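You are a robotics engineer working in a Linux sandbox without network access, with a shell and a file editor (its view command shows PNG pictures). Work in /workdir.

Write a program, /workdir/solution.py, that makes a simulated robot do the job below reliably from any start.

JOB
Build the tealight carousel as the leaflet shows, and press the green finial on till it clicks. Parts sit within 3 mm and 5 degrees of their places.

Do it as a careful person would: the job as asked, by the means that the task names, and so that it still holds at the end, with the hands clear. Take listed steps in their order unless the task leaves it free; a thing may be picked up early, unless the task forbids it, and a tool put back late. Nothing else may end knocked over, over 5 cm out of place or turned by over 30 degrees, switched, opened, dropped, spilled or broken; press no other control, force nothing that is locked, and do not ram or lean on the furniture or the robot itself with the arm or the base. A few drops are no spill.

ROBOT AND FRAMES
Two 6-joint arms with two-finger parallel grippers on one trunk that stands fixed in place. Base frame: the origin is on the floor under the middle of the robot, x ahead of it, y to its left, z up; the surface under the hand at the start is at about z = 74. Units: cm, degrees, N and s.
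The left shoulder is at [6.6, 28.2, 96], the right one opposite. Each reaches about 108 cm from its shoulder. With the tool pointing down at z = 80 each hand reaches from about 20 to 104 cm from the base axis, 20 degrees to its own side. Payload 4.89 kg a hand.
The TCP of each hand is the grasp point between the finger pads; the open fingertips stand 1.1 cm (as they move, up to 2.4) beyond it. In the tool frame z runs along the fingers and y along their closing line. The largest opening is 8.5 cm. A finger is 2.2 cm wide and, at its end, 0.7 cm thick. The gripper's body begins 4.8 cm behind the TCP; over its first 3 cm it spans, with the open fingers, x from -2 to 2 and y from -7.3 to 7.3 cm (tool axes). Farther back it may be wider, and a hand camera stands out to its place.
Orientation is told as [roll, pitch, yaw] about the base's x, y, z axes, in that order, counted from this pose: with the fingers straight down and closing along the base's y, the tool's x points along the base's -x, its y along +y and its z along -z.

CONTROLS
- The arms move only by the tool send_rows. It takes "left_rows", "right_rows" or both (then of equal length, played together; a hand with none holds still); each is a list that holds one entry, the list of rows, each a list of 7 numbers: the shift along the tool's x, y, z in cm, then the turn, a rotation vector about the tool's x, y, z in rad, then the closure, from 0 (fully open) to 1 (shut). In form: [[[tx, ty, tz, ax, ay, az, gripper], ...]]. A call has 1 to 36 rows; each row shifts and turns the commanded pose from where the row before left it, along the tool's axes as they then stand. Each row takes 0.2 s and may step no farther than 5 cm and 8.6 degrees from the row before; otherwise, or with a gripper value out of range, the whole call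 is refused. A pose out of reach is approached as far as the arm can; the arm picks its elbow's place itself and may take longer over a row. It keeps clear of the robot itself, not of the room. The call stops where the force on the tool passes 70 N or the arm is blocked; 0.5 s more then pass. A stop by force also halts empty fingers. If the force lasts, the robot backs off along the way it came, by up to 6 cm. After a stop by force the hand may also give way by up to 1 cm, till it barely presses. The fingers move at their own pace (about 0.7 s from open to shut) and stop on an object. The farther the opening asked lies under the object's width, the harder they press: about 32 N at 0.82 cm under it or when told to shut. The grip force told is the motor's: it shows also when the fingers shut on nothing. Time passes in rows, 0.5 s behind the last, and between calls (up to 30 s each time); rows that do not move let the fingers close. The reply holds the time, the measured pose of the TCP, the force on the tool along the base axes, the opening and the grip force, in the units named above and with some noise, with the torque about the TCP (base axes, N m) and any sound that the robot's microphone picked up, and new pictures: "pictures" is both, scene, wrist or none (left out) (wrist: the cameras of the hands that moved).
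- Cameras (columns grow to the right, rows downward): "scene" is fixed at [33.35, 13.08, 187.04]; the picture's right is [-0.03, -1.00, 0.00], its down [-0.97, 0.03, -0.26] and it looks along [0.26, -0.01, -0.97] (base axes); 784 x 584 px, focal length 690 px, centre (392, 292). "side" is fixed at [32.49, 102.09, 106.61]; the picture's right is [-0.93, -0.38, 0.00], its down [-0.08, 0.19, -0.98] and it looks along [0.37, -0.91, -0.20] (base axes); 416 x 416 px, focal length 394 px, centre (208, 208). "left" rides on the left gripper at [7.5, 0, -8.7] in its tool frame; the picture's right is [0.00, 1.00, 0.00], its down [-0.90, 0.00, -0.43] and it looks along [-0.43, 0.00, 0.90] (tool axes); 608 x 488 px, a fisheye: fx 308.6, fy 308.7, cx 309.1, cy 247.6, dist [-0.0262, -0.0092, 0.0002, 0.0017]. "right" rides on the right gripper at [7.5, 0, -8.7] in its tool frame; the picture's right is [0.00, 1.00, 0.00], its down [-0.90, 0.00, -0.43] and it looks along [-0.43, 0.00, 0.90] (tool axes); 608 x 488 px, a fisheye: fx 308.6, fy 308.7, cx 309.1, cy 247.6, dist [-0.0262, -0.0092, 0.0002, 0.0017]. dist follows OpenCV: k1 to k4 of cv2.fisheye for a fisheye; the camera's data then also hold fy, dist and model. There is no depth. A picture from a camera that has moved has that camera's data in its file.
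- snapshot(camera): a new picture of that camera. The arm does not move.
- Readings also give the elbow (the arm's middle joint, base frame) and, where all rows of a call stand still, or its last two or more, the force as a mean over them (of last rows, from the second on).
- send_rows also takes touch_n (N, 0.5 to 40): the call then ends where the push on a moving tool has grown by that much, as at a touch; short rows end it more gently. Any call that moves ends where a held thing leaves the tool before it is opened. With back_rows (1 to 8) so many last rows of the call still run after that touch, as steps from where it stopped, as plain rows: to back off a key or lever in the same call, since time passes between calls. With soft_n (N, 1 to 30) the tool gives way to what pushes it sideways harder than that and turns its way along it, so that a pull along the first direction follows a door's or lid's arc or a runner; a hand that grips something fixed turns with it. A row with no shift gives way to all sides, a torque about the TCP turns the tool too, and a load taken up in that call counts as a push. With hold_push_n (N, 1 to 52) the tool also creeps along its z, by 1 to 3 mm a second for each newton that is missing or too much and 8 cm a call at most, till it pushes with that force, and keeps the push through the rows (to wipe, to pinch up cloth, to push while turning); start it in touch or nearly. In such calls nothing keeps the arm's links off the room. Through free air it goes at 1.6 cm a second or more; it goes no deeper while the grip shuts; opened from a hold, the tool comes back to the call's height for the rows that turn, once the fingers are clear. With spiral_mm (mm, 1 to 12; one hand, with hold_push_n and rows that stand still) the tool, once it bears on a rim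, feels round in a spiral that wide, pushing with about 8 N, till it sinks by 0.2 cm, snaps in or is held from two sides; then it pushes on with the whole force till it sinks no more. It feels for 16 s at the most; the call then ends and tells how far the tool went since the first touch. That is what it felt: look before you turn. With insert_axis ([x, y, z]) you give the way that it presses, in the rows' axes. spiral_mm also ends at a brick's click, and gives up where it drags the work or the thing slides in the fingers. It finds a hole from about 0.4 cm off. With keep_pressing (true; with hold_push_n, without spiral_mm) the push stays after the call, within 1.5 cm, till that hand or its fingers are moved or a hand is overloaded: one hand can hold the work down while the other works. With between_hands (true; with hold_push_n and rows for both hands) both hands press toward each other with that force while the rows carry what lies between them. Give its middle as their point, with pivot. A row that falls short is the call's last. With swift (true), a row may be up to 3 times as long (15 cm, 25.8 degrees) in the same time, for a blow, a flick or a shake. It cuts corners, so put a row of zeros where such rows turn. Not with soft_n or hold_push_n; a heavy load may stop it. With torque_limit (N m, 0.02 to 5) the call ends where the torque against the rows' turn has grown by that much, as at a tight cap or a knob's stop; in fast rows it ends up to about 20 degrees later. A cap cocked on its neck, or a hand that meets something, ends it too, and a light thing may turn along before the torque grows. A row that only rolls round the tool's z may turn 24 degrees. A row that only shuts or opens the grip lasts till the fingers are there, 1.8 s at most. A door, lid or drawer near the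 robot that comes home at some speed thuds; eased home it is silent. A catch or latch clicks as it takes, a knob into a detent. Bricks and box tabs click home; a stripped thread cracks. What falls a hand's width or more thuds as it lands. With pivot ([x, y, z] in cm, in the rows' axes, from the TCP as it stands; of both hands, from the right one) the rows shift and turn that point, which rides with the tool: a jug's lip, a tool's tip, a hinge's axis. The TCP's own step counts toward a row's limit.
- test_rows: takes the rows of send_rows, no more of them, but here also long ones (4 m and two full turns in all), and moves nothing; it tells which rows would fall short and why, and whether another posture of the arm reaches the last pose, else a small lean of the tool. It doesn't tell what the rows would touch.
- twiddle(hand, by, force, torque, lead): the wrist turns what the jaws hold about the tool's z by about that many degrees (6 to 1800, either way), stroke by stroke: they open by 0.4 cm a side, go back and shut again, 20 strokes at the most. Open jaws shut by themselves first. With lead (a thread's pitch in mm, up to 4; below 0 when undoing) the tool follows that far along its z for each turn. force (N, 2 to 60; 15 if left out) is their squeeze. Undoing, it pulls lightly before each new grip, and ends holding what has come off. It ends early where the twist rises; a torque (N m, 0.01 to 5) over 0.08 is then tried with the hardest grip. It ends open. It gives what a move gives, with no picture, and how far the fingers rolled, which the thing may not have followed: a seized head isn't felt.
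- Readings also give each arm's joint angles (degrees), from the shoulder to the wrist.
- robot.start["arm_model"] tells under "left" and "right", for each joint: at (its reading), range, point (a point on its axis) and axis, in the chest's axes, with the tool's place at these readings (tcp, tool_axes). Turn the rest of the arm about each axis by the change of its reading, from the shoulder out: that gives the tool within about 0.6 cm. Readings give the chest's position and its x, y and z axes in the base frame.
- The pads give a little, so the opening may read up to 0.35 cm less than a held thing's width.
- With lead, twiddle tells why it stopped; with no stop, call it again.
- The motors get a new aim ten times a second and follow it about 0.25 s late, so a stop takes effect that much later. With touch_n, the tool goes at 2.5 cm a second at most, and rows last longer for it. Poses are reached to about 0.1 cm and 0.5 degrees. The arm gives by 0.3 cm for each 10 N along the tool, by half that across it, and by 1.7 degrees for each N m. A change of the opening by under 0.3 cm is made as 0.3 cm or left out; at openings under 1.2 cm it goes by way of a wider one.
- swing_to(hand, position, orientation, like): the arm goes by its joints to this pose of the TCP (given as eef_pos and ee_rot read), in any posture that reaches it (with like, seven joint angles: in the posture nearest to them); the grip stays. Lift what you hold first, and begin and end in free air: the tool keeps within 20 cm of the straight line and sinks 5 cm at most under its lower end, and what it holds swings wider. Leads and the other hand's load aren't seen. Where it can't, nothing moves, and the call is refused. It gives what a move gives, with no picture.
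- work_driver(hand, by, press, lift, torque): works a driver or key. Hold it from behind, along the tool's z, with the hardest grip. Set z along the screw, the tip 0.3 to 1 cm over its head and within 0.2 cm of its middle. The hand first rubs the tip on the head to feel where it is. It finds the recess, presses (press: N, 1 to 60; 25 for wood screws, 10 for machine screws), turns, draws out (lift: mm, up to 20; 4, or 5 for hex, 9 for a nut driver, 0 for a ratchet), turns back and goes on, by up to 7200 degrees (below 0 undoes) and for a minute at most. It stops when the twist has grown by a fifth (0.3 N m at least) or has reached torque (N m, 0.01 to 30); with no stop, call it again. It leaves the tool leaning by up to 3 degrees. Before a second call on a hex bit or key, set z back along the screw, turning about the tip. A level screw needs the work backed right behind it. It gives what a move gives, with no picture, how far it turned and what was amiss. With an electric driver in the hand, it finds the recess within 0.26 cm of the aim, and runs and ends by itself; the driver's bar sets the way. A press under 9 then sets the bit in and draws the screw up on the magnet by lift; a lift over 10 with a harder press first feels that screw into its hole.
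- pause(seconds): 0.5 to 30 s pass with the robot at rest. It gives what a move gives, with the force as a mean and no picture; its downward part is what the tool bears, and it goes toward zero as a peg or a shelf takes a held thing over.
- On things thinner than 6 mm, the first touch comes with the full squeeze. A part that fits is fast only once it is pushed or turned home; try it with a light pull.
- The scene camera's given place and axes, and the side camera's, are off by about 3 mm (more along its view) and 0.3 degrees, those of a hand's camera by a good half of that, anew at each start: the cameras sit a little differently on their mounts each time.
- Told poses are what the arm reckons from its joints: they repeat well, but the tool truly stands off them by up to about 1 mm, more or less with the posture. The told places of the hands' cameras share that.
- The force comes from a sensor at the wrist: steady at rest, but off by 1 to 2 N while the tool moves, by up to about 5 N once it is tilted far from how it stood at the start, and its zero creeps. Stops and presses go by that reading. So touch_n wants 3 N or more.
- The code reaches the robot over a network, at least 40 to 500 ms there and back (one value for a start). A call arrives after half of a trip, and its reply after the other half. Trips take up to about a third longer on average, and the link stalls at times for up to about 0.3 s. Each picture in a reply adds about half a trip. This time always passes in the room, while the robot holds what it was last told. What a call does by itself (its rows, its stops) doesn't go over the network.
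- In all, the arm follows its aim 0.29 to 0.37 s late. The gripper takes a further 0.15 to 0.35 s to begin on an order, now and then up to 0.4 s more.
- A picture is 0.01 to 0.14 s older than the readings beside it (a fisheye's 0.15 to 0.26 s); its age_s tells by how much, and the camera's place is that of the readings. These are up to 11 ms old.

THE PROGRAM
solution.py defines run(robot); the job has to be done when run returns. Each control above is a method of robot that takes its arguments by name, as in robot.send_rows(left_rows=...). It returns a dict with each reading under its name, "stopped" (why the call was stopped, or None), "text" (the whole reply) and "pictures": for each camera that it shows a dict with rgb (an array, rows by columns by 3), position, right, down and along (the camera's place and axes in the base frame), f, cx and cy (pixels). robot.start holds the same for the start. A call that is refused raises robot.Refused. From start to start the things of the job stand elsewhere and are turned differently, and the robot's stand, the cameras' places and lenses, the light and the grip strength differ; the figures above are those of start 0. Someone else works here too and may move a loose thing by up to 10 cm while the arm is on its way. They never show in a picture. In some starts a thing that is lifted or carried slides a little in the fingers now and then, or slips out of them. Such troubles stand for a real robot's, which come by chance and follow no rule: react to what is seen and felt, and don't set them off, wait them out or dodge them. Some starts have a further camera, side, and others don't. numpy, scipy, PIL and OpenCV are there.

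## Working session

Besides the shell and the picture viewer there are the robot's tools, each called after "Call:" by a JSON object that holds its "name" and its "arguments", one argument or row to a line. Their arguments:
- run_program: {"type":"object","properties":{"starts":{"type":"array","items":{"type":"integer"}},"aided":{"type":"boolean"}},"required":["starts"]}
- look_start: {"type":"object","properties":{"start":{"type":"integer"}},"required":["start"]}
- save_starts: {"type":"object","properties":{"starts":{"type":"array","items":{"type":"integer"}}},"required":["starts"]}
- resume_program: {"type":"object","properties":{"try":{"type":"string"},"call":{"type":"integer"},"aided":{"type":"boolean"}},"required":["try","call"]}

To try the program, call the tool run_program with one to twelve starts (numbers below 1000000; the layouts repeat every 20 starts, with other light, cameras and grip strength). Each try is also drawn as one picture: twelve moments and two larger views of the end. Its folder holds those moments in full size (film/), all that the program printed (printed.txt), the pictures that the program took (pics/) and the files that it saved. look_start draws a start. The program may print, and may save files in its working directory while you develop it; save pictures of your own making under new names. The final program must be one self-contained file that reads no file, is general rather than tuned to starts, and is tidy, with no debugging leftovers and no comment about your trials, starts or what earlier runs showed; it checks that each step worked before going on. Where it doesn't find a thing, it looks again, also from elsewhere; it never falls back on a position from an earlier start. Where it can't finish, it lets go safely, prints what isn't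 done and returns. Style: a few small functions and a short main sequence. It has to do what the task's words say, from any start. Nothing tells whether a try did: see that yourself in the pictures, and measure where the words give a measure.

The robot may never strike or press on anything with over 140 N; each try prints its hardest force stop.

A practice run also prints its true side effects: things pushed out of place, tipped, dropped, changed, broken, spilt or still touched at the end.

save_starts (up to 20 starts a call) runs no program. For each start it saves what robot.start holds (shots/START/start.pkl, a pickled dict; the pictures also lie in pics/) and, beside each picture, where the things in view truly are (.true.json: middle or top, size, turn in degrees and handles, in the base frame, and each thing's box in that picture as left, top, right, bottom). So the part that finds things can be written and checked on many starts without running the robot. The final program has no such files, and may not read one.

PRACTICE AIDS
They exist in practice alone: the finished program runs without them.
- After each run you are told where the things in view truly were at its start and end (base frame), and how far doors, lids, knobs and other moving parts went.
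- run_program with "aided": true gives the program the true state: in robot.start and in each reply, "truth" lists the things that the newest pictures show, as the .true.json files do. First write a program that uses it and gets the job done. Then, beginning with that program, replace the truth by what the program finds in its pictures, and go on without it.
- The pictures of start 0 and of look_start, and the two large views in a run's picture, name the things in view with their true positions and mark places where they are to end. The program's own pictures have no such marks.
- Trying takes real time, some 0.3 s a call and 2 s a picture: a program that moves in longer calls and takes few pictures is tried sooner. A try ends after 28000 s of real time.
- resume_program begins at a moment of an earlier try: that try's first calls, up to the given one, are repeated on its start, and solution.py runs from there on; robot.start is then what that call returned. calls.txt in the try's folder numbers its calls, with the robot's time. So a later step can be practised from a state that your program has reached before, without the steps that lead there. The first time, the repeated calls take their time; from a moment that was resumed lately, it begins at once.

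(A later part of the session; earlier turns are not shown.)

```bash
cd /workdir/dev; cat p4_vision.py p5_find.py
```

```text
from p3_parts import *


# ---------------------------------------------------------------- pictures

HUES = {"wood": (24, 46, 0.2), "brown": (-12, 46, 0.17), "red": (-20, 12, 0.16), "green": (64, 170, 0.14),
        "brass": (34, 62, 0.25), "teal": (160, 198, 0.4)}
Fit = namedtuple("Fit", "score pose")


def best(fits):
    return max(fits, key=lambda fit: fit.score)


class View:
    """A picture, its camera's pose, and the shapes of the robot that may screen off a part of it."""

    def __init__(self, picture, camera, screens, hand=None):
        self.lens, self.camera, self.screens, self.hand = picture, camera, screens, hand
        self.image = cv2.GaussianBlur(picture["rgb"].astype(np.float32), (0, 0), 0.6)

    @property
    def eye(self):
        return self.camera[:3, 3]

    def spread(self, off_axis):
        """How far from the picture's centre, in focal lengths, a ray at this angle lands."""
        if "dist" not in self.lens:
            return np.tan(np.minimum(off_axis, 1.4))
        return off_axis * np.polyval([*self.lens["dist"][::-1], 1], off_axis ** 2)

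    def project(self, points):
        local = apply(inv(self.camera), points)
        spread = self.spread(np.arctan2(norm(local[..., :2]), local[..., 2]))
        focal = (self.lens["f"], self.lens.get("fy", self.lens["f"]))
        return unit(local[..., :2]) * spread[..., None] * focal + (self.lens["cx"], self.lens["cy"])

    def pixels(self, points):
        """The rows and the columns of the pixels nearest to the points."""
        return np.clip(self.project(points).round().astype(int)[:, ::-1], 0, np.array(self.image.shape[:2]) - 1).T

    def hit(self, pixel, point):
        """Where the ray through a pixel comes down to the height of a point."""
        offset, angles = (pixel - np.array([self.lens["cx"], self.lens["cy"]])) / self.lens["f"], np.linspace(0, 1.4, 200)
        off_axis = np.interp(norm(offset), self.spread(angles), angles)
        ray = self.camera[:3, :3] @ np.r_[unit(offset) * np.sin(off_axis), np.cos(off_axis)]
        return self.eye + ray * (point[2] - self.eye[2]) / ray[2]

    def scale(self, point):
        return self.lens["f"] / norm(point - self.eye)

    def contour(self, solid):
        """The pixels round a convex solid, whose straight edges a fisheye bends."""
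        rays = apply(aligning(solid.mean(0) - self.eye, Z), solid - self.eye)
        flat = (rays[:, :2] / np.maximum(rays[:, 2:], 0.1)).astype(np.float32)
        rim = solid[cv2.convexHull(flat, returnPoints=False)[:, 0]]
        return self.project(np.linspace(rim, np.roll(rim, -1, 0), 8, endpoint=False, axis=1).reshape(-1, 3))

    def draw(self, figures, grow=0):
        """A mask of the posed shapes."""
        mask = np.zeros(self.image.shape[:2], np.uint8)
        for shape, T in figures:
            if angle(apply(T, shape.middle) - self.eye, self.camera[:3, 2]) < 100:
                for solid in shape.solids:
                    cv2.fillPoly(mask, [np.clip(self.contour(apply(T, solid)), -3000, 3000).round().astype(np.int32)], 1)
        return cv2.dilate(mask, np.ones((2 * grow + 1,) * 2, np.uint8)) > 0

    def stamp(self, shape, T, zoom, half):
        """A small mask of one posed shape, centred on its middle."""
        mask, centre = np.zeros((2 * half + 1,) * 2, np.uint8), self.project(apply(T, shape.middle))
        pixels = np.round(16 * ((self.project(apply(T, shape.corners)) - centre) * zoom + half)).astype(np.int32)
        for solid in np.split(pixels, np.cumsum([len(solid) for solid in shape.solids[:-1]], dtype=int)):
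            cv2.fillConvexPoly(mask, cv2.convexHull(solid), 1, shift=4)
        return mask

    def colours(self):
        """Masks of the colours, taking the table for white."""
        brightness = self.image.max(2)
        plain = (self.image.min(2) > 0.72 * brightness) & (brightness > np.percentile(brightness, 60))
        white = np.median(self.image[plain], 0) if plain.any() else np.full(3, 180, np.float32)
        hue, saturation, value = cv2.split(cv2.cvtColor(self.image / white, cv2.COLOR_RGB2HSV))
        masks = {name: ((hue - low) % 360 < high - low) & (saturation > least) & (value > 0.14)
                 for name, (low, high, least) in HUES.items()}
        red = self.image[..., 0]
        around = cv2.resize(cv2.medianBlur(red[::8, ::8].astype(np.uint8), 31), red.shape[::-1])
        around = np.maximum(around, 0.9 * white[0])
        masks["white"] = (red - around > 0.45 * (255 - around)) & (saturation < 0.22)
        gleams = (value > 1.1) & cv2.dilate(masks["brass"].astype(np.uint8), np.ones((7, 7), np.uint8)).astype(bool)
        masks["brass"] |= gleams & masks["white"]
        masks["grey"] = (value < 0.85) & (saturation < 0.25) & (saturation > 0.02) & (np.abs(hue - 230) < 50)
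        return masks

    def screened(self):
        return self.draw(self.screens, 2)

    def evidence(self, kind, others):
        """1 where the picture has the kind's colour, -1 where it has not, and between where that tells little."""
        alike = [thing.figure for thing in others if thing.kind.colour == kind.colour or thing.kind is LEAFLET
                 or kind is SPINDLE and thing.kind.colour in ("wood", "white")]
        alike += [(RIMS, thing.pose) for thing in others if kind is SPINDLE and thing.kind is BASE]
        coloured = self.colours[kind.colour] & ~self.draw(alike, 2)
        doubtful = self.screened | self.draw([thing.figure for thing in others], 2)
        return np.where(coloured, 1, np.where(doubtful, -0.4, -1)).astype(np.float32)

    def shown(self, shape, T, points, others):
        """The indices of those points of a posed shape that the picture shows."""
        pixels = self.project(apply(T, points))
        inside = np.all((pixels > 8) & (pixels < np.array(self.image.shape[1::-1]) - 8), 1)
        if "dist" in self.lens:
            inside &= norm(pixels - (self.lens["cx"], self.lens["cy"])) < 295
        shown = np.flatnonzero(inside & ~shape.hides(points, apply(inv(T), self.eye)))
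        screens = self.screens + [thing.figure for thing in others]
        if screens:
            sight = unit(apply(T, shape.middle) - self.eye)
            aside = norm(np.cross([apply(place, screen.middle) - self.eye for screen, place in screens], sight))
            for (screen, place), distance in zip(screens, aside):
                if distance < screen.radius + 1.5 * shape.radius:
                    back = inv(place)
                    shown = shown[~screen.hides(apply(back @ T, points[shown]), apply(back, self.eye), 0.08)]
        return shown

    def outline(self, shape, T, others):
        """The points on the edges that show, in the shape's frame, with their pixels and normals in the picture."""
        points, _, first, second = shape.edges.transpose(1, 0, 2)
        sight = apply(inv(T), self.eye) - points
        one, two = dot(sight, first) > 0, dot(sight, second) > 0
        edges = shape.edges[(one != two) | one & two & (dot(first, second) < 0.8)]
        edges = edges[self.shown(shape, T, edges[:, 0], others)]
        pixels = self.project(apply(T, edges[:, 0]))
        along = unit(self.project(apply(T, edges[:, 0] + 0.02 * edges[:, 1])) - pixels)
        return edges[:, 0], pixels, along[:, ::-1] * (-1, 1)

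    def tint(self, kind, T, others):
        """For evenly spread pixels at which a thing should show, whether they have its colour."""
        pitch, points = kind.marks.radius / 16, kind.marks.surface(kind.marks.radius / 16)
        pixels = self.pixels(apply(T, points[self.shown(kind.marks, T, points, others)]))
        spread = np.unique(pixels // (pitch * self.scale(T[:3, 3])), axis=1, return_index=True)[1]
        return self.colours[kind.colour][tuple(pixels[:, spread])]

    def edge_offsets(self, pixels, normals, reach):
        """How far along each normal the likeliest edge lies, in pixels; NaN where there is none."""
        if not len(pixels):
            return np.zeros(0)
        steps, profile = np.arange(-reach - 1, reach + 1.01, 0.5), 0
        for aside in (-1.5, 0, 1.5):
            grid = (pixels + aside * normals[:, ::-1] * (1, -1))[:, None] + steps[:, None] * normals[:, None]
            profile = profile + cv2.remap(self.image, grid.astype(np.float32), None, cv2.INTER_LINEAR) / 3
        slope, steps = norm(profile[:, 2:] - profile[:, :-2]), steps[2:-2]
        before, here, after = slope[:, :-2], slope[:, 1:-1], slope[:, 2:]
        merit = ((here >= before) & (here >= after) & (here > 6)) * np.sqrt(here) * np.exp(-1.4 * (steps / reach) ** 2)
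        offsets = steps + 0.25 * (before - after) / np.minimum(before - 2 * here + after, -1e-6)
        return np.where(merit.max(1) > 0, offsets[np.arange(len(pixels)), merit.argmax(1)], np.nan)


def match(view, evidence, shape, poses, reach=None):
    """How well the shape fits the evidence in each pose. With a reach, each is slid level to its best place."""
    middles = apply(np.array(poses), [shape.middle])[:, 0]
    centre, scale = view.project(middles.mean(0)), view.scale(middles.mean(0))
    zoom = min(1.0, 26 / (shape.radius * scale))
    half = int(1.3 * shape.radius * scale * zoom) + 4
    offsets = np.round((view.project(middles) - centre) * zoom).astype(int)
    slack = int(reach * scale * zoom) if reach else np.abs(offsets).max()
    frame = np.c_[zoom * np.eye(2), half + slack - zoom * centre]
    field = cv2.warpAffine(cv2.GaussianBlur(evidence, (0, 0), 0.4 / zoom), frame, (2 * (half + slack) + 1,) * 2)
    fits = []
    for T, middle, (column, row) in zip(poses, middles, offsets + slack):
        body = view.stamp(shape, T, zoom, half)
        ring = cv2.dilate(body, np.ones((5, 5), np.uint8)) - body
        template = np.float32(0.6 * body / max(body.sum(), 1) - 0.4 * ring / max(ring.sum(), 1))
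        if reach:
            _, score, _, spot = cv2.minMaxLoc(cv2.matchTemplate(field, template, cv2.TM_CCORR))
            fits.append(Fit(score, pose(view.hit(centre + (np.array(spot) - slack) / zoom, middle) - middle) @ T))
        else:
            fits.append(Fit(float(np.sum(field[row:row + len(body), column:column + len(body)] * template)), T))
    return fits


def refine(views, shape, T, frame, doubt, others=(), reaches=(6, 4, 3, 2, 2)):
    """Moves a shape till its edges lie on those of the pictures; the score is the share of them that do.

    doubt tells how far the pose may be off, along and about the axes of frame. In the score, the edges of
    each direction count about alike, however few they are.
    """
    def moved(step):
        return frame @ twist(step) @ inv(frame) @ T

    state, prior = np.zeros(6), np.diag(np.r_[doubt[:3], np.radians(doubt[3:])] ** -2.0)
    for reach in reaches:
        slopes, offsets, directions = [], [], []
        for view in views:
            points, pixels, normals = view.outline(shape, moved(state), others)
            offsets.append(view.edge_offsets(pixels, normals, reach))
            directions += list(4 * len(offsets) + np.round(np.arctan2(*normals.T) / np.pi * 4).astype(int) % 4)
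            slopes.append(np.stack([dot(view.project(apply(moved(state + nudge), points)) - pixels, normals) / 1e-4
                                    for nudge in 1e-4 * np.eye(6)], 1))
        slopes, offsets, step = np.vstack(slopes), np.nan_to_num(np.concatenate(offsets), nan=99), np.zeros(6)
        for _ in range(8):
            weights = (1 + ((offsets - slopes @ step) / max(0.7, reach / 3)) ** 2) ** -2 * 600 / max(len(offsets), 80)
            step = np.linalg.solve(slopes.T * weights @ slopes + prior, slopes.T * weights @ offsets - prior @ state)
        state = state + step
    shares = 1 / (np.bincount(directions + [0])[directions] + 15)
    return Fit(shares[np.abs(offsets - slopes @ step) < 0.9].sum() / max(shares.sum(), 0.8), moved(state))
from p4_vision import *


# ---------------------------------------------------------------- finding things

WORKTOP = Shape([box((26, 103), (-37, 64), (TABLE, TABLE + 1)), box((56, 103), (-52, -37), (TABLE, TABLE + 1))])
FLAT, FREE = (1, 1, 0.04, 0.5, 0.5, 15), (1, 1, 1, 15, 15, 15)


def resting_poses(kind, point):
    return shift(*point[:2], TABLE) @ np.array(kind.rests)


def tumbled_poses(kind, point):
    """Poses with the middle at point, in which a thing may lie or lean on another."""
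    leans = [turn(Y, 90 - slope) for slope in range(-90, 91, 15)] if kind.turned else [
        turn(Y, pitch) @ turn(X, roll) for pitch in range(-30, 31, 15) for roll in range(0, 360, 30)]
    return [pose(point) @ turn(Z, yaw) @ lean @ pose(-kind.shape.middle) for lean in leans for yaw in range(0, 360, 12)]


def distinct(kind, fits, count):
    """The best so many fits that differ from each other in their turn or height."""
    def differ(A, B):
        return angle(A[:3, 2 * kind.turned:3].T, B[:3, 2 * kind.turned:3].T).max() > 25 or abs(A[2, 3] - B[2, 3]) > 0.5

    kept = []
    for fit in sorted(fits, key=lambda fit: -fit.score):
        if len(kept) < count and all(differ(fit.pose, other.pose) for other in kept):
            kept.append(fit)
    return kept


def judge(views, kind, T, frame, doubt, others, reaches=(6, 4, 3, 2, 2), colour=0.2):
    """Refines a pose; the score, up to 1, tells how well its edges and its colour agree with the pictures."""
    fit = refine(views, kind.marks if kind is LEAFLET else kind.shape, T, frame, doubt, others, reaches)
    tints = np.concatenate([view.tint(kind, fit.pose, others) for view in views])
    points = apply(fit.pose, kind.shape.surface(kind.shape.radius / 12))
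    buried = np.mean(points[:, 2] < TABLE - 0.6)
    if fit.pose[2, 2] > 0.98:  # An upright thing may stand in a hole, but no hole goes down to the table.
        points = [fit.pose[:3, 3] + 0.4 * Z] if fit.pose[2, 3] < TABLE + 0.3 else []
    buried += sum(other.contains(points).mean() for other in others
                  if len(points) and norm(other.middle - points[0]) < other.kind.shape.radius + 2 * kind.shape.radius)
    return Fit((1 - colour) * fit.score + colour * tints.sum() / max(len(tints), 20) - 2 * buried, fit.pose)


def triangulate(views, kind, fits):
    """One fit from those that two views have of a thing in the same turn."""
    rays = [unit(apply(fit.pose, kind.marks.middle) - view.eye) for view, fit in zip(views, fits)]
    lengths = np.linalg.lstsq(np.c_[rays[0], -rays[1]], views[1].eye - views[0].eye)[0]
    one, two = (view.eye + length * ray for view, length, ray in zip(views, lengths, rays))
    T = pose((one + two) / 2 - apply(fits[0].pose, kind.marks.middle)) @ fits[0].pose
    return Fit((fits[0].score + fits[1].score) / 2 - 0.1 * norm(one - two), T)


def identify(views, kind, poses, reach, others):
    """The best of the poses, slid to its place and refined: on the table with one view, anywhere with two."""
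    evidence = [view.evidence(kind, others) for view in views]
    matches = [match(view, field, kind.marks, poses, reach) for view, field in zip(views, evidence)]
    if len(views) == 1:
        guesses, doubt = distinct(kind, matches[0], 3), FLAT
    else:
        guesses, doubt = distinct(kind, [triangulate(views, kind, pair) for pair in zip(*matches)], 10), FREE
    guesses = [T @ turn(Z, yaw) for _, T in guesses for yaw in range(0, SYMMETRY.get(kind, 1) if T[2, 2] > 0.9 else 1, 8)]
    reaches = (6, 4, 3, 2, 2) if "dist" in views[0].lens or kind.shape.radius > 12 else (3, 2, 1.5)
    fits = [judge(views, kind, T, pose(apply(T, kind.shape.middle)), doubt, others, reaches, 0.5) for T in guesses]
    return best(Fit(0.7 * score + 0.3 * match(views[0], evidence[0], kind.marks, [T])[0].score - 0.08 * (T[2, 2] < -0.5), T)
                for score, T in fits)


def find_grip(views, hand, others):
    """Where the held part is. It may have slid along the pads or turned between them, but likelier has not."""
    kind, expected, frame = hand.held.kind, hand.held.pose, hand.tool @ shift(z=fingertip(hand.width) - 1.07)

    def merit(fit):
        return fit.score - 0.06 * norm(untwist(inv(frame) @ fit.pose @ inv(expected) @ frame) * (1, 1, 1, 3, 3, 3))

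    steps = np.arange(-1.25, 1.3, 0.25)
    slides = [frame @ shift(x, 0, z) @ turn(Y, tilt) @ inv(frame) @ expected for x, z, tilt in box(steps, steps, range(-36, 37, 6))]
    guesses = sorted(match(views[-1], views[-1].evidence(kind, others), kind.shape, slides), key=merit, reverse=True)
    return max((judge(views, kind, T, frame, (0.2, 0.04, 0.2, 0.4, 3, 0.4), others, (8, 6, 4, 3, 2, 2))
                for T in [expected] + [guess.pose for guess in guesses[:18:3]]), key=merit)


def wick_up(views, T):
    """A tealight's pose, turned over if the end that the views show has no wick on it."""
    span, contrasts = np.arange(-0.4, 0.41, 0.04), []
    for view in views:
        if 15 < angle(view.eye - T[:3, 3], T[:3, 2]) < 70:
            grey = view.image.sum(2)
            darkness = 1 - grey / cv2.morphologyEx(grey, cv2.MORPH_CLOSE, np.ones((9, 9), np.uint8)).clip(1)
            contrasts.append(darkness[tuple(view.pixels(apply(T, box(span, span, [1.9]))))].max())
    wick_up.log = np.round(contrasts, 2)  # DEBUG
    return T if max(contrasts, default=1) > 0.06 else T @ overturn(1.7)


def find_turn(view, hub, vanes, others):
    """By how much the hub has turned, as the vanes in it show in a view of them all."""
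    shape = Shape([apply(inv(hub.pose) @ vane.pose, solid) for vane in vanes for solid in VANE.shape.solids[::2]], pitch=0.3)
    fits = [Fit(score - abs(yaw) / 2000, T) for yaw in range(-180, 180, 4) for score, T in
            [refine([view], shape, hub.pose @ turn(Z, yaw), hub.pose, (0.1, 0.1, 0.1, 0.5, 0.5, 3), others, (6, 4, 2))]]
    return heading(inv(hub.pose) @ best(fits).pose) if best(fits).score > 0.5 else 0.0


def find_wall(view):
    """How far ahead the wall stands, by the edges of its foot and of its sill."""
    places, merit = np.arange(95, 112, 0.25), 0
    for x, z in ((0, TABLE), (-5.7, 90.8), (-5.4, 92.8)):
        edge, contrasts = box([x], range(-40, 10, 2), [z]), []
        for place in places:
            seen = edge[view.shown(WALL, shift(place), edge, ())] + place * X
            before, behind = (view.image[tuple(view.pixels(seen + step * (X + Z)))].sum(1) for step in (-0.25, 0.25))
            contrasts.append(abs(np.median(before - behind)) if len(seen) > 5 else 0)
        merit = merit + np.sqrt(np.convolve(contrasts, np.hanning(7), "same"))
    return places[merit.argmax()]


def find_cloth(view):
    """Points over the teal cloth, as high as the things that lie on it."""
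    spots = box(range(22, 90), range(-60, -20), [TABLE + 1.5])
    teal = cv2.erode((view.colours["teal"] & ~view.screened).astype(np.uint8), np.ones((7, 7), np.uint8))
    spots = spots[np.pad(teal[1:-1, 1:-1], 1)[tuple(view.pixels(spots))] > 0]
    return np.vstack([spots + height * Z for height in (0, 1.5, 3, 4.5)])


def still_there(view, thing, others):
    """Whether the picture bears out where a thing is thought to be, or at least does not deny it."""
    marks = thing.kind.marks
    if match(view, view.evidence(thing.kind, others), marks, [thing.pose], 1.5)[0].score > 0.35:
        return True
    return view.screened[tuple(view.pixels(apply(thing.pose, marks.corners)))].mean() > 0.3


def likeliest_point(views, kind, others, around):
    """The point, near or below the given one, at which all the views show most of the kind's colour."""
    span = np.arange(-8, 8.1, 0.3)
    points, votes = box(around[0] + span, around[1] + span, np.arange(TABLE + 0.6, max(around[2], TABLE + 4) + 2, 0.3)), 0
    for view in views:
        blurred = cv2.GaussianBlur(view.evidence(kind, others), (0, 0), 0.6 * view.scale(around))
        votes = votes + np.pad(blurred[1:-1, 1:-1], 1, constant_values=-1)[tuple(view.pixels(points))]
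    return points[votes.argmax()]


def search(view, kind, count, others):
    """Up to count things of a kind on the worktop, leaving aside what the other things account for."""
    found, untried, known = [], view.draw([(WORKTOP, np.eye(4))]) & ~view.screened, list(others)
    evidence = view.evidence(kind, known)
    while sum(fit.score > 0.75 for fit in found) < count:
        _, labels, stats, centres = cv2.connectedComponentsWithStats(((evidence > 0) & untried).astype(np.uint8))
        if len(stats) < 2:
            break
        blob = 1 + stats[1:, cv2.CC_STAT_AREA].argmax()
        seed = view.hit(centres[blob], Z * (TABLE + min(kind.shape.middle[2], 5)))
        if stats[blob, cv2.CC_STAT_AREA] / view.scale(seed) ** 2 < 0.12 * kind.shape.radius ** 1.5:
            break
        reach = stats[blob, 2:4].max() / view.scale(seed) / 2 + kind.shape.radius * (1 if kind is LEAFLET else 0.4)
        for reach in [min(reach, 40)] + [finer for finer in (reach / 5, reach / 25) if finer > 1.5]:
            rough = best(match(view, evidence, kind.marks, resting_poses(kind, seed), reach))
            seed = apply(rough.pose, kind.marks.middle)
        fit = identify([view], kind, resting_poses(kind, seed), 1.5, known) if rough.score > 0.2 else rough
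        fresh = fit.score > 0.45 and view.draw([(kind.shape, fit.pose)])[labels == blob].mean() > 0.1
        if fresh:
            found.append(fit)
            known.append(Thing(kind, fit.pose))
            evidence = view.evidence(kind, known)
        untried &= ~view.draw([(kind.shape, fit.pose)], 2) if fresh else labels != blob
    return [Thing(kind, fit.pose) for fit in sorted(found, key=lambda fit: -fit.score)[:count]]
```

```bash
cd /workdir/dev; cat p6_hand.py p7_plan.py
```

```text
from p5_find import *


# ---------------------------------------------------------------- the hands and what is known of the room

BALLS = {r: Shape([lathe((0.4, -0.92), (0.92, -0.4), (0.92, 0.4), (0.4, 0.92), sides=10) * r]) for r in set(BALL_RADII)}


class Trouble(Exception):
    """A step that did not work, and is to be tried again from a new look."""


class Hand:
    """One arm. grip is the pose of the held thing in the tool's frame, and width its width between the pads.

    trail is its last route. whim is the share of chance in its plans; it grows with each failure, so that the
    next go differs.
    """

    def __init__(self, robot, name):
        self.robot, self.name, self.side = robot, name, SIDES[name]
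        self.held, self.grip, self.width, self.opening = None, None, None, OPEN
        self.camera, self.calibrations, self.whim, self.sounds = CAMERA, [], 0.0, ""
        self.home = shift(33, 58 * self.side, 106) @ DOWN
        self.trail = np.array([self.home, self.home])
        self.read(robot.start)

    def read(self, reply):
        axes = Rotation.from_euler("xyz", reply[self.name + "_ee_rot"], degrees=True).as_matrix()
        self.tool = pose(reply[self.name + "_eef_pos"], axes) @ DOWN
        self.joints = np.delete(reply[self.name + "_joint angles"], 2)
        self.gap, self.force, self.reply = reply[self.name + "_finger_gap"], reply[self.name + "_force"], reply
        self.sounds += reply.get("text", "").partition("heard:")[2].partition("\n")[0]
        if self.held:
            self.held.pose = self.tool @ self.grip

    def rows(self, poses):
        """The argument that asks for a row to each of the poses."""
        way, closure = [self.tool, *poses], float(np.clip(1 - self.opening / OPEN, 0, 1))
        return {self.name + "_rows": [[[*map(float, untwist(inv(a) @ b)), closure] for a, b in zip(way, way[1:])]]}

    def can_follow(self, poses):
        """Whether the robot itself finds the way within reach and clear of its own body."""
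        try:
            return "fall short" not in self.robot.test_rows(**self.rows(poses[::-(len(poses) // 36 + 1)][::-1]))["text"]
        except self.robot.Refused:
            return False

    def follow(self, poses, pictures="none", **options):
        """Takes the tool through the poses, a row for each; False if it was stopped or fell short."""
        for first in range(0, len(poses), 36):
            way, gap = poses[first:first + 36], self.gap
            self.read(self.robot.send_rows(**self.rows(way), pictures=pictures, **options))
            if self.held and ("left the tool" in self.reply["text"] or self.gap < max(self.opening, 0) + 0.07 < gap - 0.07):
                name, self.held = self.held.kind.name, None
                raise Trouble(f"the {name} slipped out of the {self.name} hand")
            if self.reply["stopped"] or not near(self.tool, way[-1], 1, 3):
                return False
        return True

    def feel(self, goal, step):
        """Moves toward the goal, unless it touches something first."""
        return self.follow(between(self.tool, goal, step), touch_n=4)

    def go(self, poses):
        if not self.follow(poses):
            raise Trouble(f"the {self.name} hand did not get there: {self.reply['stopped'] or 'it fell short'}")

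    def move(self, goal, step):
        self.go(between(self.tool, goal, step))

    def set_opening(self, opening):
        self.opening = min(opening, OPEN)
        self.follow([self.tool])

    def squeeze(self, kind, width):
        """Shuts on a part, lightly on a tealight's thin cup, and tells whether the fingers met it."""
        self.set_opening(width - (0.35 if kind is TEALIGHT else 0.9))
        return max(self.opening + 0.1, width - 0.4) < self.gap < width + 0.25 or self.gap < width < 0.3

    def hold(self, part, T, width):
        self.held, self.grip, self.width, part.pose = part, inv(self.tool) @ T, width, T

    def actual_grip(self):
        tool = inv(self.grip)
        final = self.width == self.held.kind.grips[0].width and tool[2, 2] < -0.6
        return Grip(tool, self.width, 0, final)

    def figures(self):
        """The posed shapes of the gripper and of the arm."""
        balls = zip(BALL_RADII, arm_at(self.side, self.joints)[1][0])
        return [(shape, self.tool) for shape in gripper(round(max(self.gap, 0), 1))] + [
            (BALLS[radius], pose(centre)) for radius, centre in balls]

    def view(self, picture, screens=()):
        """A picture of the hand's camera. Open fingers in it tell how the camera sits on its mount."""
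        view = View(picture, self.tool @ self.camera, [], self)
        if self.gap > OPEN - 0.1 and len(self.calibrations) < 9:
            view.camera = self.tool @ CAMERA
            fit = refine([view], open_pads(), self.tool, view.camera, (0.2, 0.2, 0.3, 0.1, 0.1, 0.1), (), (12, 8, 5, 3, 2, 2))
            if fit.score > 0.6:
                self.calibrations.append(untwist(inv(CAMERA) @ inv(fit.pose) @ view.camera))
                self.camera = CAMERA @ twist(np.median(self.calibrations, 0))
        view.camera, view.screens = self.tool @ self.camera, self.figures()[:2] + list(screens)
        return view


class Cell:
    """The robot and the things around it."""

    def __init__(self, robot):
        self.robot, self.things, self.scene_error = robot, [], np.eye(4)
        self.hands = [Hand(robot, name) for name in SIDES]
        for hand in self.hands:
            hand.view(robot.start["pictures"][hand.name])
        first = self.overview(robot.start)
        self.wall, self.cloth = find_wall(first), find_cloth(first)

    @property
    def clicked(self):
        return any(sound in hand.sounds for hand in self.hands for sound in ("snap", "click"))

    def other(self, hand):
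        return self.hands[hand is self.hands[0]]

    def find(self, kind):
        return next((thing for thing in self.things if thing.kind is kind), None)

    def without(self, *left_out):
        return [thing for thing in self.things if thing not in left_out]

    def loose(self):
        return [thing for thing in self.things if not thing.host and all(thing is not hand.held for hand in self.hands)]

    def built(self, kind):
        return [thing for thing in self.things if thing.kind is kind and thing.host]

    def next_kind(self):
        return next((kind for kind in STEPS if len(self.built(kind)) < STOCK[kind]), None)

    def relocate(self, thing, T):
        """Notes a thing's new pose; what has been built onto it goes along."""
        change = T @ inv(thing.pose)
        for part in self.things:
            if part.stands_on(thing):
                part.pose = change @ part.pose

    def seats(self, kind):
        """The poses in which a part of this kind may still be put in."""
        host, poses = self.find(STEPS[kind].host), []
        for seat in host.pose @ np.array(STEPS[kind].seats) if host and (host.host or host.kind is BASE) else ():
            if all(norm(part.pose[:3, 3] - seat[:3, 3]) > 0.9 for part in self.built(kind)):
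                in_step = turn(Z, heading(self.find(BASE).pose) - heading(seat)) if kind.turned else np.eye(4)
                poses += list(seat @ in_step @ kind.spins[::2 if kind is HUB else 1])
        return np.reshape(poses, (-1, 4, 4))

    def settle(self, part):
        """Counts a part as built in if it sits in one of the free seats, and tells whether it does."""
        part.host = None
        for offset in inv(self.seats(part.kind)) @ part.pose:
            if norm(offset[:3, 3]) < 0.45 and angle(offset[:3, 2], Z) < 5.5 and (part.kind.turned or abs(heading(offset)) < 8):
                part.host, part.pose = self.find(STEPS[part.kind].host), shift(z=-offset[2, 3]) @ part.pose
                break
        return part.host is not None

    def look(self, hand):
        hand.follow([hand.tool] * 2, pictures="wrist")
        return hand.view(hand.reply["pictures"][hand.name], self.other(hand).figures())

    def overview(self, reply=None):
        picture = (reply or self.robot.snapshot(camera="scene"))["pictures"]["scene"]
        axes = Rotation.from_matrix(np.c_[picture["right"], picture["down"], picture["along"]]).as_matrix()
        return View(picture, self.scene_error @ pose(picture["position"], axes), sum((hand.figures() for hand in self.hands), []))
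from p6_hand import *


# ---------------------------------------------------------------- planning

Plan = namedtuple("Plan", "cost hand grip pose")
NO_PLAN = Plan(np.inf, None, None, None)
RELEASE, HOVER = 0.7, 4.5
SETTING_DOWN = 7.0
CHANCE = np.random.default_rng(0)


def obstacles(cell, left_out=None, hands=()):
    """A search tree of points on the room, on the things but the one left out, and on the arms of these hands."""
    clouds = [KEEP_OFF.surface(1.2), WALL.surface(1.2) + (cell.wall - 1.2) * X, cell.cloth]
    clouds += [apply(thing.pose, thing.kind.shape.surface(np.clip(thing.kind.shape.radius / 25, 0.25, 1)))
               for thing in cell.without(left_out)]
    clouds += [apply(T, shape.surface(1.5 if shape in BALLS.values() else 0.6)) for hand in hands for shape, T in hand.figures()]
    return search_tree(np.vstack(clouds))


def search_tree(points):
    return cKDTree(points, leafsize=64, compact_nodes=False, balanced_tree=False)


@functools.cache
def gripper_points(gap):
    """Points on the gripper, each with the room that it is to be left."""
    clouds = [shape.surface(pitch) for shape, pitch in zip(gripper(gap), (0.45, 1.3, 1.3))]
    return np.vstack(clouds), np.repeat((0.15, 0.8, 0.9), [len(points) for points in clouds])


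def clearance(tree, tools, gap, side=None, cargo=np.zeros((0, 3)), floor=TABLE):
    """For each tool pose: the spare room round the gripper, its cargo and, if a side is given, that arm."""
    points, margins = gripper_points(round(max(gap, 0), 1))
    groups = [(apply(tools, np.vstack([points, cargo])), np.r_[margins, np.zeros(len(cargo))])]
    if side:
        groups.append((arm_at(side, np.nan_to_num(joints_for(side, tools)))[1], BALL_RADII + 0.5))
    room = np.full(len(tools), 3.0)
    for points, margins in groups:
        distance = np.minimum(tree.query(points, distance_upper_bound=3 + margins.max())[0], points[..., 2] - floor)
        room = np.minimum(room, (distance - margins).min(1))
    return room


def crowding(room):
    """The cost of so little spare room."""
    return np.inf if room < 0 else 3 * max(0, 0.8 - room) ** 2 + 0.1 * (3 - room)


def backed(tool, *distances):
    return np.array([tool @ shift(z=-distance) for distance in distances])


def raised(tool, *heights):
    return np.array([shift(z=height) @ tool for height in heights])


def strain(hand, ways):
    """For each way (a few tool poses): a cost for the wrist's travel and the arm's stretch; inf if out of reach."""
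    joints = joints_for(hand.side, ways).reshape(len(ways), -1, 6)
    travel = np.abs(joints[:, 0] - hand.joints) @ (0.006, 0, 0, 0.002, 0.002, 0.003)
    near_limits = np.maximum(0, np.maximum(LIMITS[:, 0] + 22 - joints, joints - LIMITS[:, 1] + 22)).sum(2).max(1)
    reachable = np.isfinite(joints).all((1, 2)) & (np.ptp(joints[..., 5], axis=1) < 90)
    return np.where(reachable, travel + near_limits / 15 + hand.whim * CHANCE.random(len(ways)), np.inf)


def cheapest(costs, complete, patience):
    """The best plan: complete(index) makes the plan of one option, which costs at least costs[index].

    Once there is a plan, the search ends after so many options in a row that are no better.
    """
    best, idle = NO_PLAN, 0
    for index in np.argsort(costs):
        if costs[index] + 0.2 >= best.cost or idle > patience:
            break
        plan = complete(index)
        best, idle = (plan, 0) if plan.cost < best.cost else (best, idle + (best.cost < np.inf))
    return best


def plan_placing(cell, tree, hand, kind, grip, chosen=None):
    """The seat at which this hand best puts in a part that it holds by this grip, or the one chosen before."""
    seats, depth = cell.seats(kind), STEPS[kind].depth
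    ways = np.array([raised(seat @ grip.tool, min(depth / 4, 0.4), depth / 2, depth + 1, depth + 5) for seat in seats])
    costs = strain(hand, ways)
    if chosen is not None:
        costs += 2 * np.abs(seats - chosen).sum((1, 2)).clip(0, 2)

    def complete(index):
        room = clearance(tree, ways[index], grip.width + RELEASE, hand.side)
        return Plan(costs[index] + (crowding(room[2]) if room.min() > -0.1 else np.inf), hand, grip, seats[index])

    return cheapest(costs, complete, 6)


def plan_meeting(cell, tree, giver, first, second):
    """Where the part is best held for two grips at once: low over the table, and away from the carousel."""
    left, right = (first, second)[::giver.side]
    up, across = -unit(left.tool[:3, 2] + right.tool[:3, 2]), unit(right.tool[:3, 2] - left.tool[:3, 2])
    level = inv(pose((first.tool[:3, 3] + second.tool[:3, 3]) / 2, np.c_[np.cross(across, up), across, up]))
    options = np.array(list(itertools.product(cell.wall - np.array([57, 49, 41]), (-20, -10, 0, 10, 20), (83, 88, 96, 104), (0, -25))))
    poses = np.array([pose(option[:3]) @ turn(Y, option[3]) @ level for option in options])
    costs = (options[:, 2] - 83) / 12 + np.abs(options[:, 3]) / 80
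    costs += np.maximum(0, 24 - norm(options[:, :2] - cell.find(BASE).middle[:2])) / 10
    sides = [(hand, grip, poses[:, None] @ backed(grip.tool, 0, HOVER)) for hand, grip in ((giver, first), (cell.other(giver), second))]
    costs += sum(strain(hand, ways) for hand, _, ways in sides) / 2

    def complete(index):
        room = min(clearance(tree, ways[index], grip.width + grip.spare, hand.side).min() for hand, grip, ways in sides)
        return Plan(costs[index] + crowding(room - 2), cell.other(giver), second, poses[index])

    return cheapest(costs, complete, 6)


def plan_handover(cell, tree, giver, kind, first, placing):
    """The grip by which the other hand best takes a part over to put it in, and the part's pose for that."""
    seconds = [(number, grip._replace(tool=spin @ grip.tool)) for number, grip in enumerate(kind.grips) if grip.final
               for spin in kind.spins[::2]]
    apart = np.array([angle(first.tool[:3, 2], grip.tool[:3, 2]) for _, grip in seconds])
    costs = np.where(np.abs(apart - 92) < 45, [grip.cost for _, grip in seconds] + ((apart - 85) / 50) ** 2, np.inf)
    holding = search_tree(np.vstack([apply(tool, gripper_points(round(first.width + extra, 1))[0]) for extra, tool in
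                                     zip((0, RELEASE, RELEASE), backed(first.tool, 0, 0, 2))]))

    def complete(index):
        number, second = seconds[index]
        cost = costs[index] + placing(cell.other(giver), number)
        if cost < np.inf:
            cost += crowding(clearance(holding, backed(second.tool, 0, 1.5, 4), second.width + second.spare, floor=-np.inf).min())
        meeting = plan_meeting(cell, tree, giver, first, second) if cost < np.inf else NO_PLAN
        return meeting._replace(cost=cost + meeting.cost / 4)

    return cheapest(costs, complete, 3)


def placing_costs(cell, tree, kind):
    """What it costs a hand to put a part in by each of its kind's grips, worked out when first asked for."""
    return functools.cache(lambda hand, number: plan_placing(cell, tree, hand, kind, kind.grips[number]).cost)


def plan_pick(cell, part):
    """The hand and the grip to pick a part up with, so that it can be put in, if need be by the other hand."""
    kind, tree = part.kind, obstacles(cell, part)
    level = turn(Z, np.degrees(np.arctan2(part.pose[2, 1], part.pose[2, 0])) * kind.turned * (abs(part.pose[2, 2]) < 0.97))
    options = [(hand, number, grip._replace(tool=level @ spin @ grip.tool)) for number, grip in enumerate(kind.grips)
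               for spin in kind.spins for hand in cell.hands if (part.pose @ level @ spin @ grip.tool)[2, 2] < -0.45]
    tools = part.pose @ np.array([grip.tool for _, _, grip in options])
    ways = np.concatenate([tools[:, None] @ backed(np.eye(4), 0, 1, 2.5, HOVER), (shift(z=4) @ tools)[:, None]], 1)
    costs = (angle(tools[:, :3, 2], -Z) / 45) ** 2 + [grip.cost + 2.5 * (not grip.final) for _, _, grip in options]
    costs += np.where([hand is cell.hands[0] for hand, _, _ in options], *[strain(hand, ways) for hand in cell.hands])
    placing = placing_costs(cell, tree, kind)

    @functools.cache
    def onward(hand, number):
        grip = kind.grips[number]
        if grip.final and placing(hand, number) < np.inf:
            return placing(hand, number)
        return 2.5 * grip.final + min(plan_handover(cell, tree, hand, kind, grip, placing).cost, SETTING_DOWN)

    def complete(index):
        hand, number, grip = options[index]
        room = clearance(tree, ways[index, :1], grip.width)[0]
        for spare, penalty in ((grip.spare, 0), (0.6, 3)) if room > 0 else ():
            cost = penalty + crowding(room) + crowding(clearance(tree, ways[index], grip.width + spare, hand.side).min())
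            if cost < np.inf:
                return Plan(costs[index] + cost + onward(hand, number), hand, grip._replace(spare=spare), part.pose)
        return NO_PLAN

    return cheapest(costs + 0.5, complete, 60 if kind.turned else 12)


def plan_setting_down(cell, tree, hand, grip):
    """A free spot within easy reach, and a way for the held part to rest there."""
    kind = hand.held.kind
    rests = [rest for rest in kind.rests if apply(rest, kind.shape.corners)[:, 2].min() < 0.1]
    rests = np.array([rest @ spin for rest in rests[::3] for spin in kind.spins if (rest @ spin @ grip.tool)[2, 2] < -0.45]
                     + [rest @ spin for rest in rests if abs(rest[2, 2]) > 0.99 for spin in kind.spins])
    spots = box(cell.wall - np.arange(33, 60, 4), range(-28, 33, 4), [TABLE])
    roomy = np.minimum(tree.query(spots + Z)[0], 13) - np.abs(spots[:, 1]) / 20
    roomy += np.minimum(norm(spots - cell.find(BASE).pose[:3, 3]), 22)
    poses = np.concatenate([pose(spot) @ rests for spot in spots[np.argsort(-roomy)[:3]]])
    ways = np.array([raised(T @ grip.tool, 0.1, 2, 5) for T in poses])
    costs = strain(hand, ways) + (angle(ways[:, 0, :3, 2], -Z) / 45) ** 2 + np.repeat((0, 0.2, 0.4), len(rests))
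    costs += 5 * (poses[:, 2, 2] < -0.5)

    def complete(index):
        room = clearance(tree, ways[index], grip.width + RELEASE, hand.side).min()
        return Plan(costs[index] + crowding(room + 0.1), hand, grip, poses[index])

    return cheapest(costs, complete, 6)


def plan_view(cell, point, distance, sights, screens):
    """An empty hand and a tool pose whose camera shows the point past the screens, from about one of the sights."""
    tree = obstacles(cell, hands=[hand for hand in cell.hands if hand.held])
    leans = [np.eye(4)] + [turn(axis, tilt) for axis in circle(1, 0, 8) for tilt in (20, 40, 60)]
    tools = np.array([pose(point) @ lean @ turn(Z, yaw) @ DOWN @ shift(z=-distance - extra)
                      for lean in leans for yaw in range(0, 360, 30) for extra in (0, 5)])
    eyes, hands = (tools @ CAMERA)[:, :3, 3] - point, [hand for hand in cell.hands if not hand.held]
    costs = (angle(eyes[:, None], sights).min(1) / 30) ** 2 + (angle(tools[:, :3, 2], -Z) / 50) ** 2 + norm(eyes) / 15
    for thing, grow in itertools.product(screens, (0, 0.8)):
        costs += 2 * thing.kind.shape.hides(apply(inv(thing.pose), point + eyes), apply(inv(thing.pose), point + Z), grow)
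    costs = np.concatenate([costs + strain(hand, tools[:, None]) for hand in hands])

    def complete(index):
        hand, tool = hands[index // len(tools)], tools[index % len(tools)]
        return Plan(costs[index] + crowding(clearance(tree, tool[None], OPEN, hand.side)[0] - 1.5), hand, None, tool)

    return cheapest(costs, complete, 12)


def plan_pressing(cell, top):
    """A hand and a tool pose that set the shut fingertips on a point, as upright as can be."""
    tree, tools = obstacles(cell), []
    for yaw, tilt in itertools.product(range(0, 360, 30), TILTS):
        lowest = np.array([0.7 * np.sign(tilt), 0, fingertip(0)])
        tools.append(pose(top) @ turn(Z, yaw) @ DOWN @ turn(Y, -tilt) @ pose(-lowest))
    ways = np.array([raised(tool, 0.5, 3, -2) for tool in tools])
    costs = np.concatenate([(angle(ways[:, 0, :3, 2], -Z) / 15) ** 2 + strain(hand, ways) for hand in cell.hands])

    def complete(index):
        hand, number = cell.hands[index // len(tools)], index % len(tools)
        return Plan(costs[index] + crowding(clearance(tree, ways[number, :2], 0, hand.side).min()), hand, None, tools[number])

    return cheapest(costs, complete, 6)


def rows_along(side, waypoints):
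    """Tool poses a row apart on the way through these joint angles, slower near both ends."""
    fine = np.vstack([np.linspace(a, b, 60) for a, b in zip(waypoints, waypoints[1:])])
    tools = arm_at(side, fine)[0]
    turns = Rotation.from_matrix(tools[:-1, :3, :3].swapaxes(1, 2) @ tools[1:, :3, :3]).magnitude()
    progress = np.r_[0, np.cumsum(np.maximum(norm(np.diff(tools[:, :3, 3], axis=0)) / 3.5, np.degrees(turns) / 6.5))]
    speeds = np.minimum(1, 0.4 * np.minimum(np.arange(1, int(progress[-1]) + 4), np.arange(int(progress[-1]) + 3, 0, -1)))
    marks = np.r_[0, np.cumsum(speeds)] * progress[-1] / speeds.sum()
    return arm_at(side, np.stack([np.interp(marks, progress, column) for column in fine.T], 1))[0]


def detours(hand, goal):
    """Joint angles from the tool to the goal: straight on, then by ever higher ways, then by ways drawn by chance."""
    def joints_near(tool, joints, otherwise):
        found = joints_for(hand.side, tool)[0]
        return found if np.abs(found - joints).max() < 70 else otherwise

    start, end = hand.joints, joints_for(hand.side, goal)[0]
    yield start, end
    bends = [(0 * Z, 0 * Z), (-10 * Z, 0 * Z)] + [(0 * Z, swerve) for swerve in circle(12, 0, 4) if hand.held]
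    plain = [(rise, back, back, swerve) for rise in (0, 3, 6, 10, 16, 24, 34) for back, swerve in bends]
    drawn = [(CHANCE.uniform(-10, 30), *CHANCE.normal([-5 * Z, -5 * Z, 0 * Z], [[5], [5], [12]])) for _ in range(120)]
    for rise, *retreats, swerve in plain + drawn:
        vias, top = [], max(hand.tool[2, 3], goal[2, 3]) + rise
        for joints, tool in zip((start, end), (hand.tool @ pose(retreats[0]), goal @ pose(retreats[1]))):
            behind, lift = joints_near(tool, joints, joints), max(0, top - tool[2, 3])
            vias.append([behind, joints_near(shift(z=lift) @ tool, behind, behind - lift * np.array([0, 1, 0, 1, 0, 0]))])
        middle = (vias[0][1] + vias[1][1]) / 2
        middle = joints_near(pose(swerve) @ arm_at(hand.side, middle)[0][0], middle, middle)
        yield np.clip([start, *vias[0], middle, *vias[1][::-1], end], *LIMITS.T)


def routes(cell, hand, goal):
    """Tool poses to the goal: first ways with ample room, which may shrink toward the ends, then tighter ones."""
    tree, tight = obstacles(cell, hand.held, [cell.other(hand)]), []
    cargo = apply(hand.grip, hand.held.kind.shape.surface(0.6)) if hand.held else np.zeros((0, 3))
    retrace = [hand.trail[::-1]] * int(near(hand.tool, hand.trail[-1], 0.5, 2) and near(goal, hand.trail[0], 0.5, 2))
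    for number, tools in enumerate(itertools.chain(retrace, (rows_along(hand.side, way) for way in detours(hand, goal)))):
        room = clearance(tree, tools, hand.width if hand.held else hand.opening, hand.side, cargo)
        room[:7] = np.minimum(room[:7], clearance(tree, tools[:7], hand.gap))
        caution = min(1, (42 / (number + 1)) ** 1.5)
        needed = np.min([room[end] + 0.15 * caution * norm(tools[:, :3, 3] - tools[end, :3, 3]) for end in (0, -1)], 0)
        if np.all(room > np.minimum(needed, 0.8 + 1.7 * caution) - 0.2):
            yield tools
        elif np.all(room > np.minimum(needed, 0.3) - 0.2):
            tight.append((np.exp(-room).sum(), number, tools))
    yield from (tools for _, _, tools in sorted(tight))


def plan_route(cell, hand, goal):
    if np.isnan(joints_for(hand.side, goal)).any():
        raise Trouble(f"the {hand.name} hand does not reach its goal")
    for tools in routes(cell, hand, goal):
        if hand.can_follow([*tools[1:-1], goal]):
            hand.trail = tools
            return [*(hand.tool @ inv(tools[0]) @ tools[1:2]), *tools[2:-1], goal]
    raise Trouble(f"the {hand.name} hand has no free way")
```

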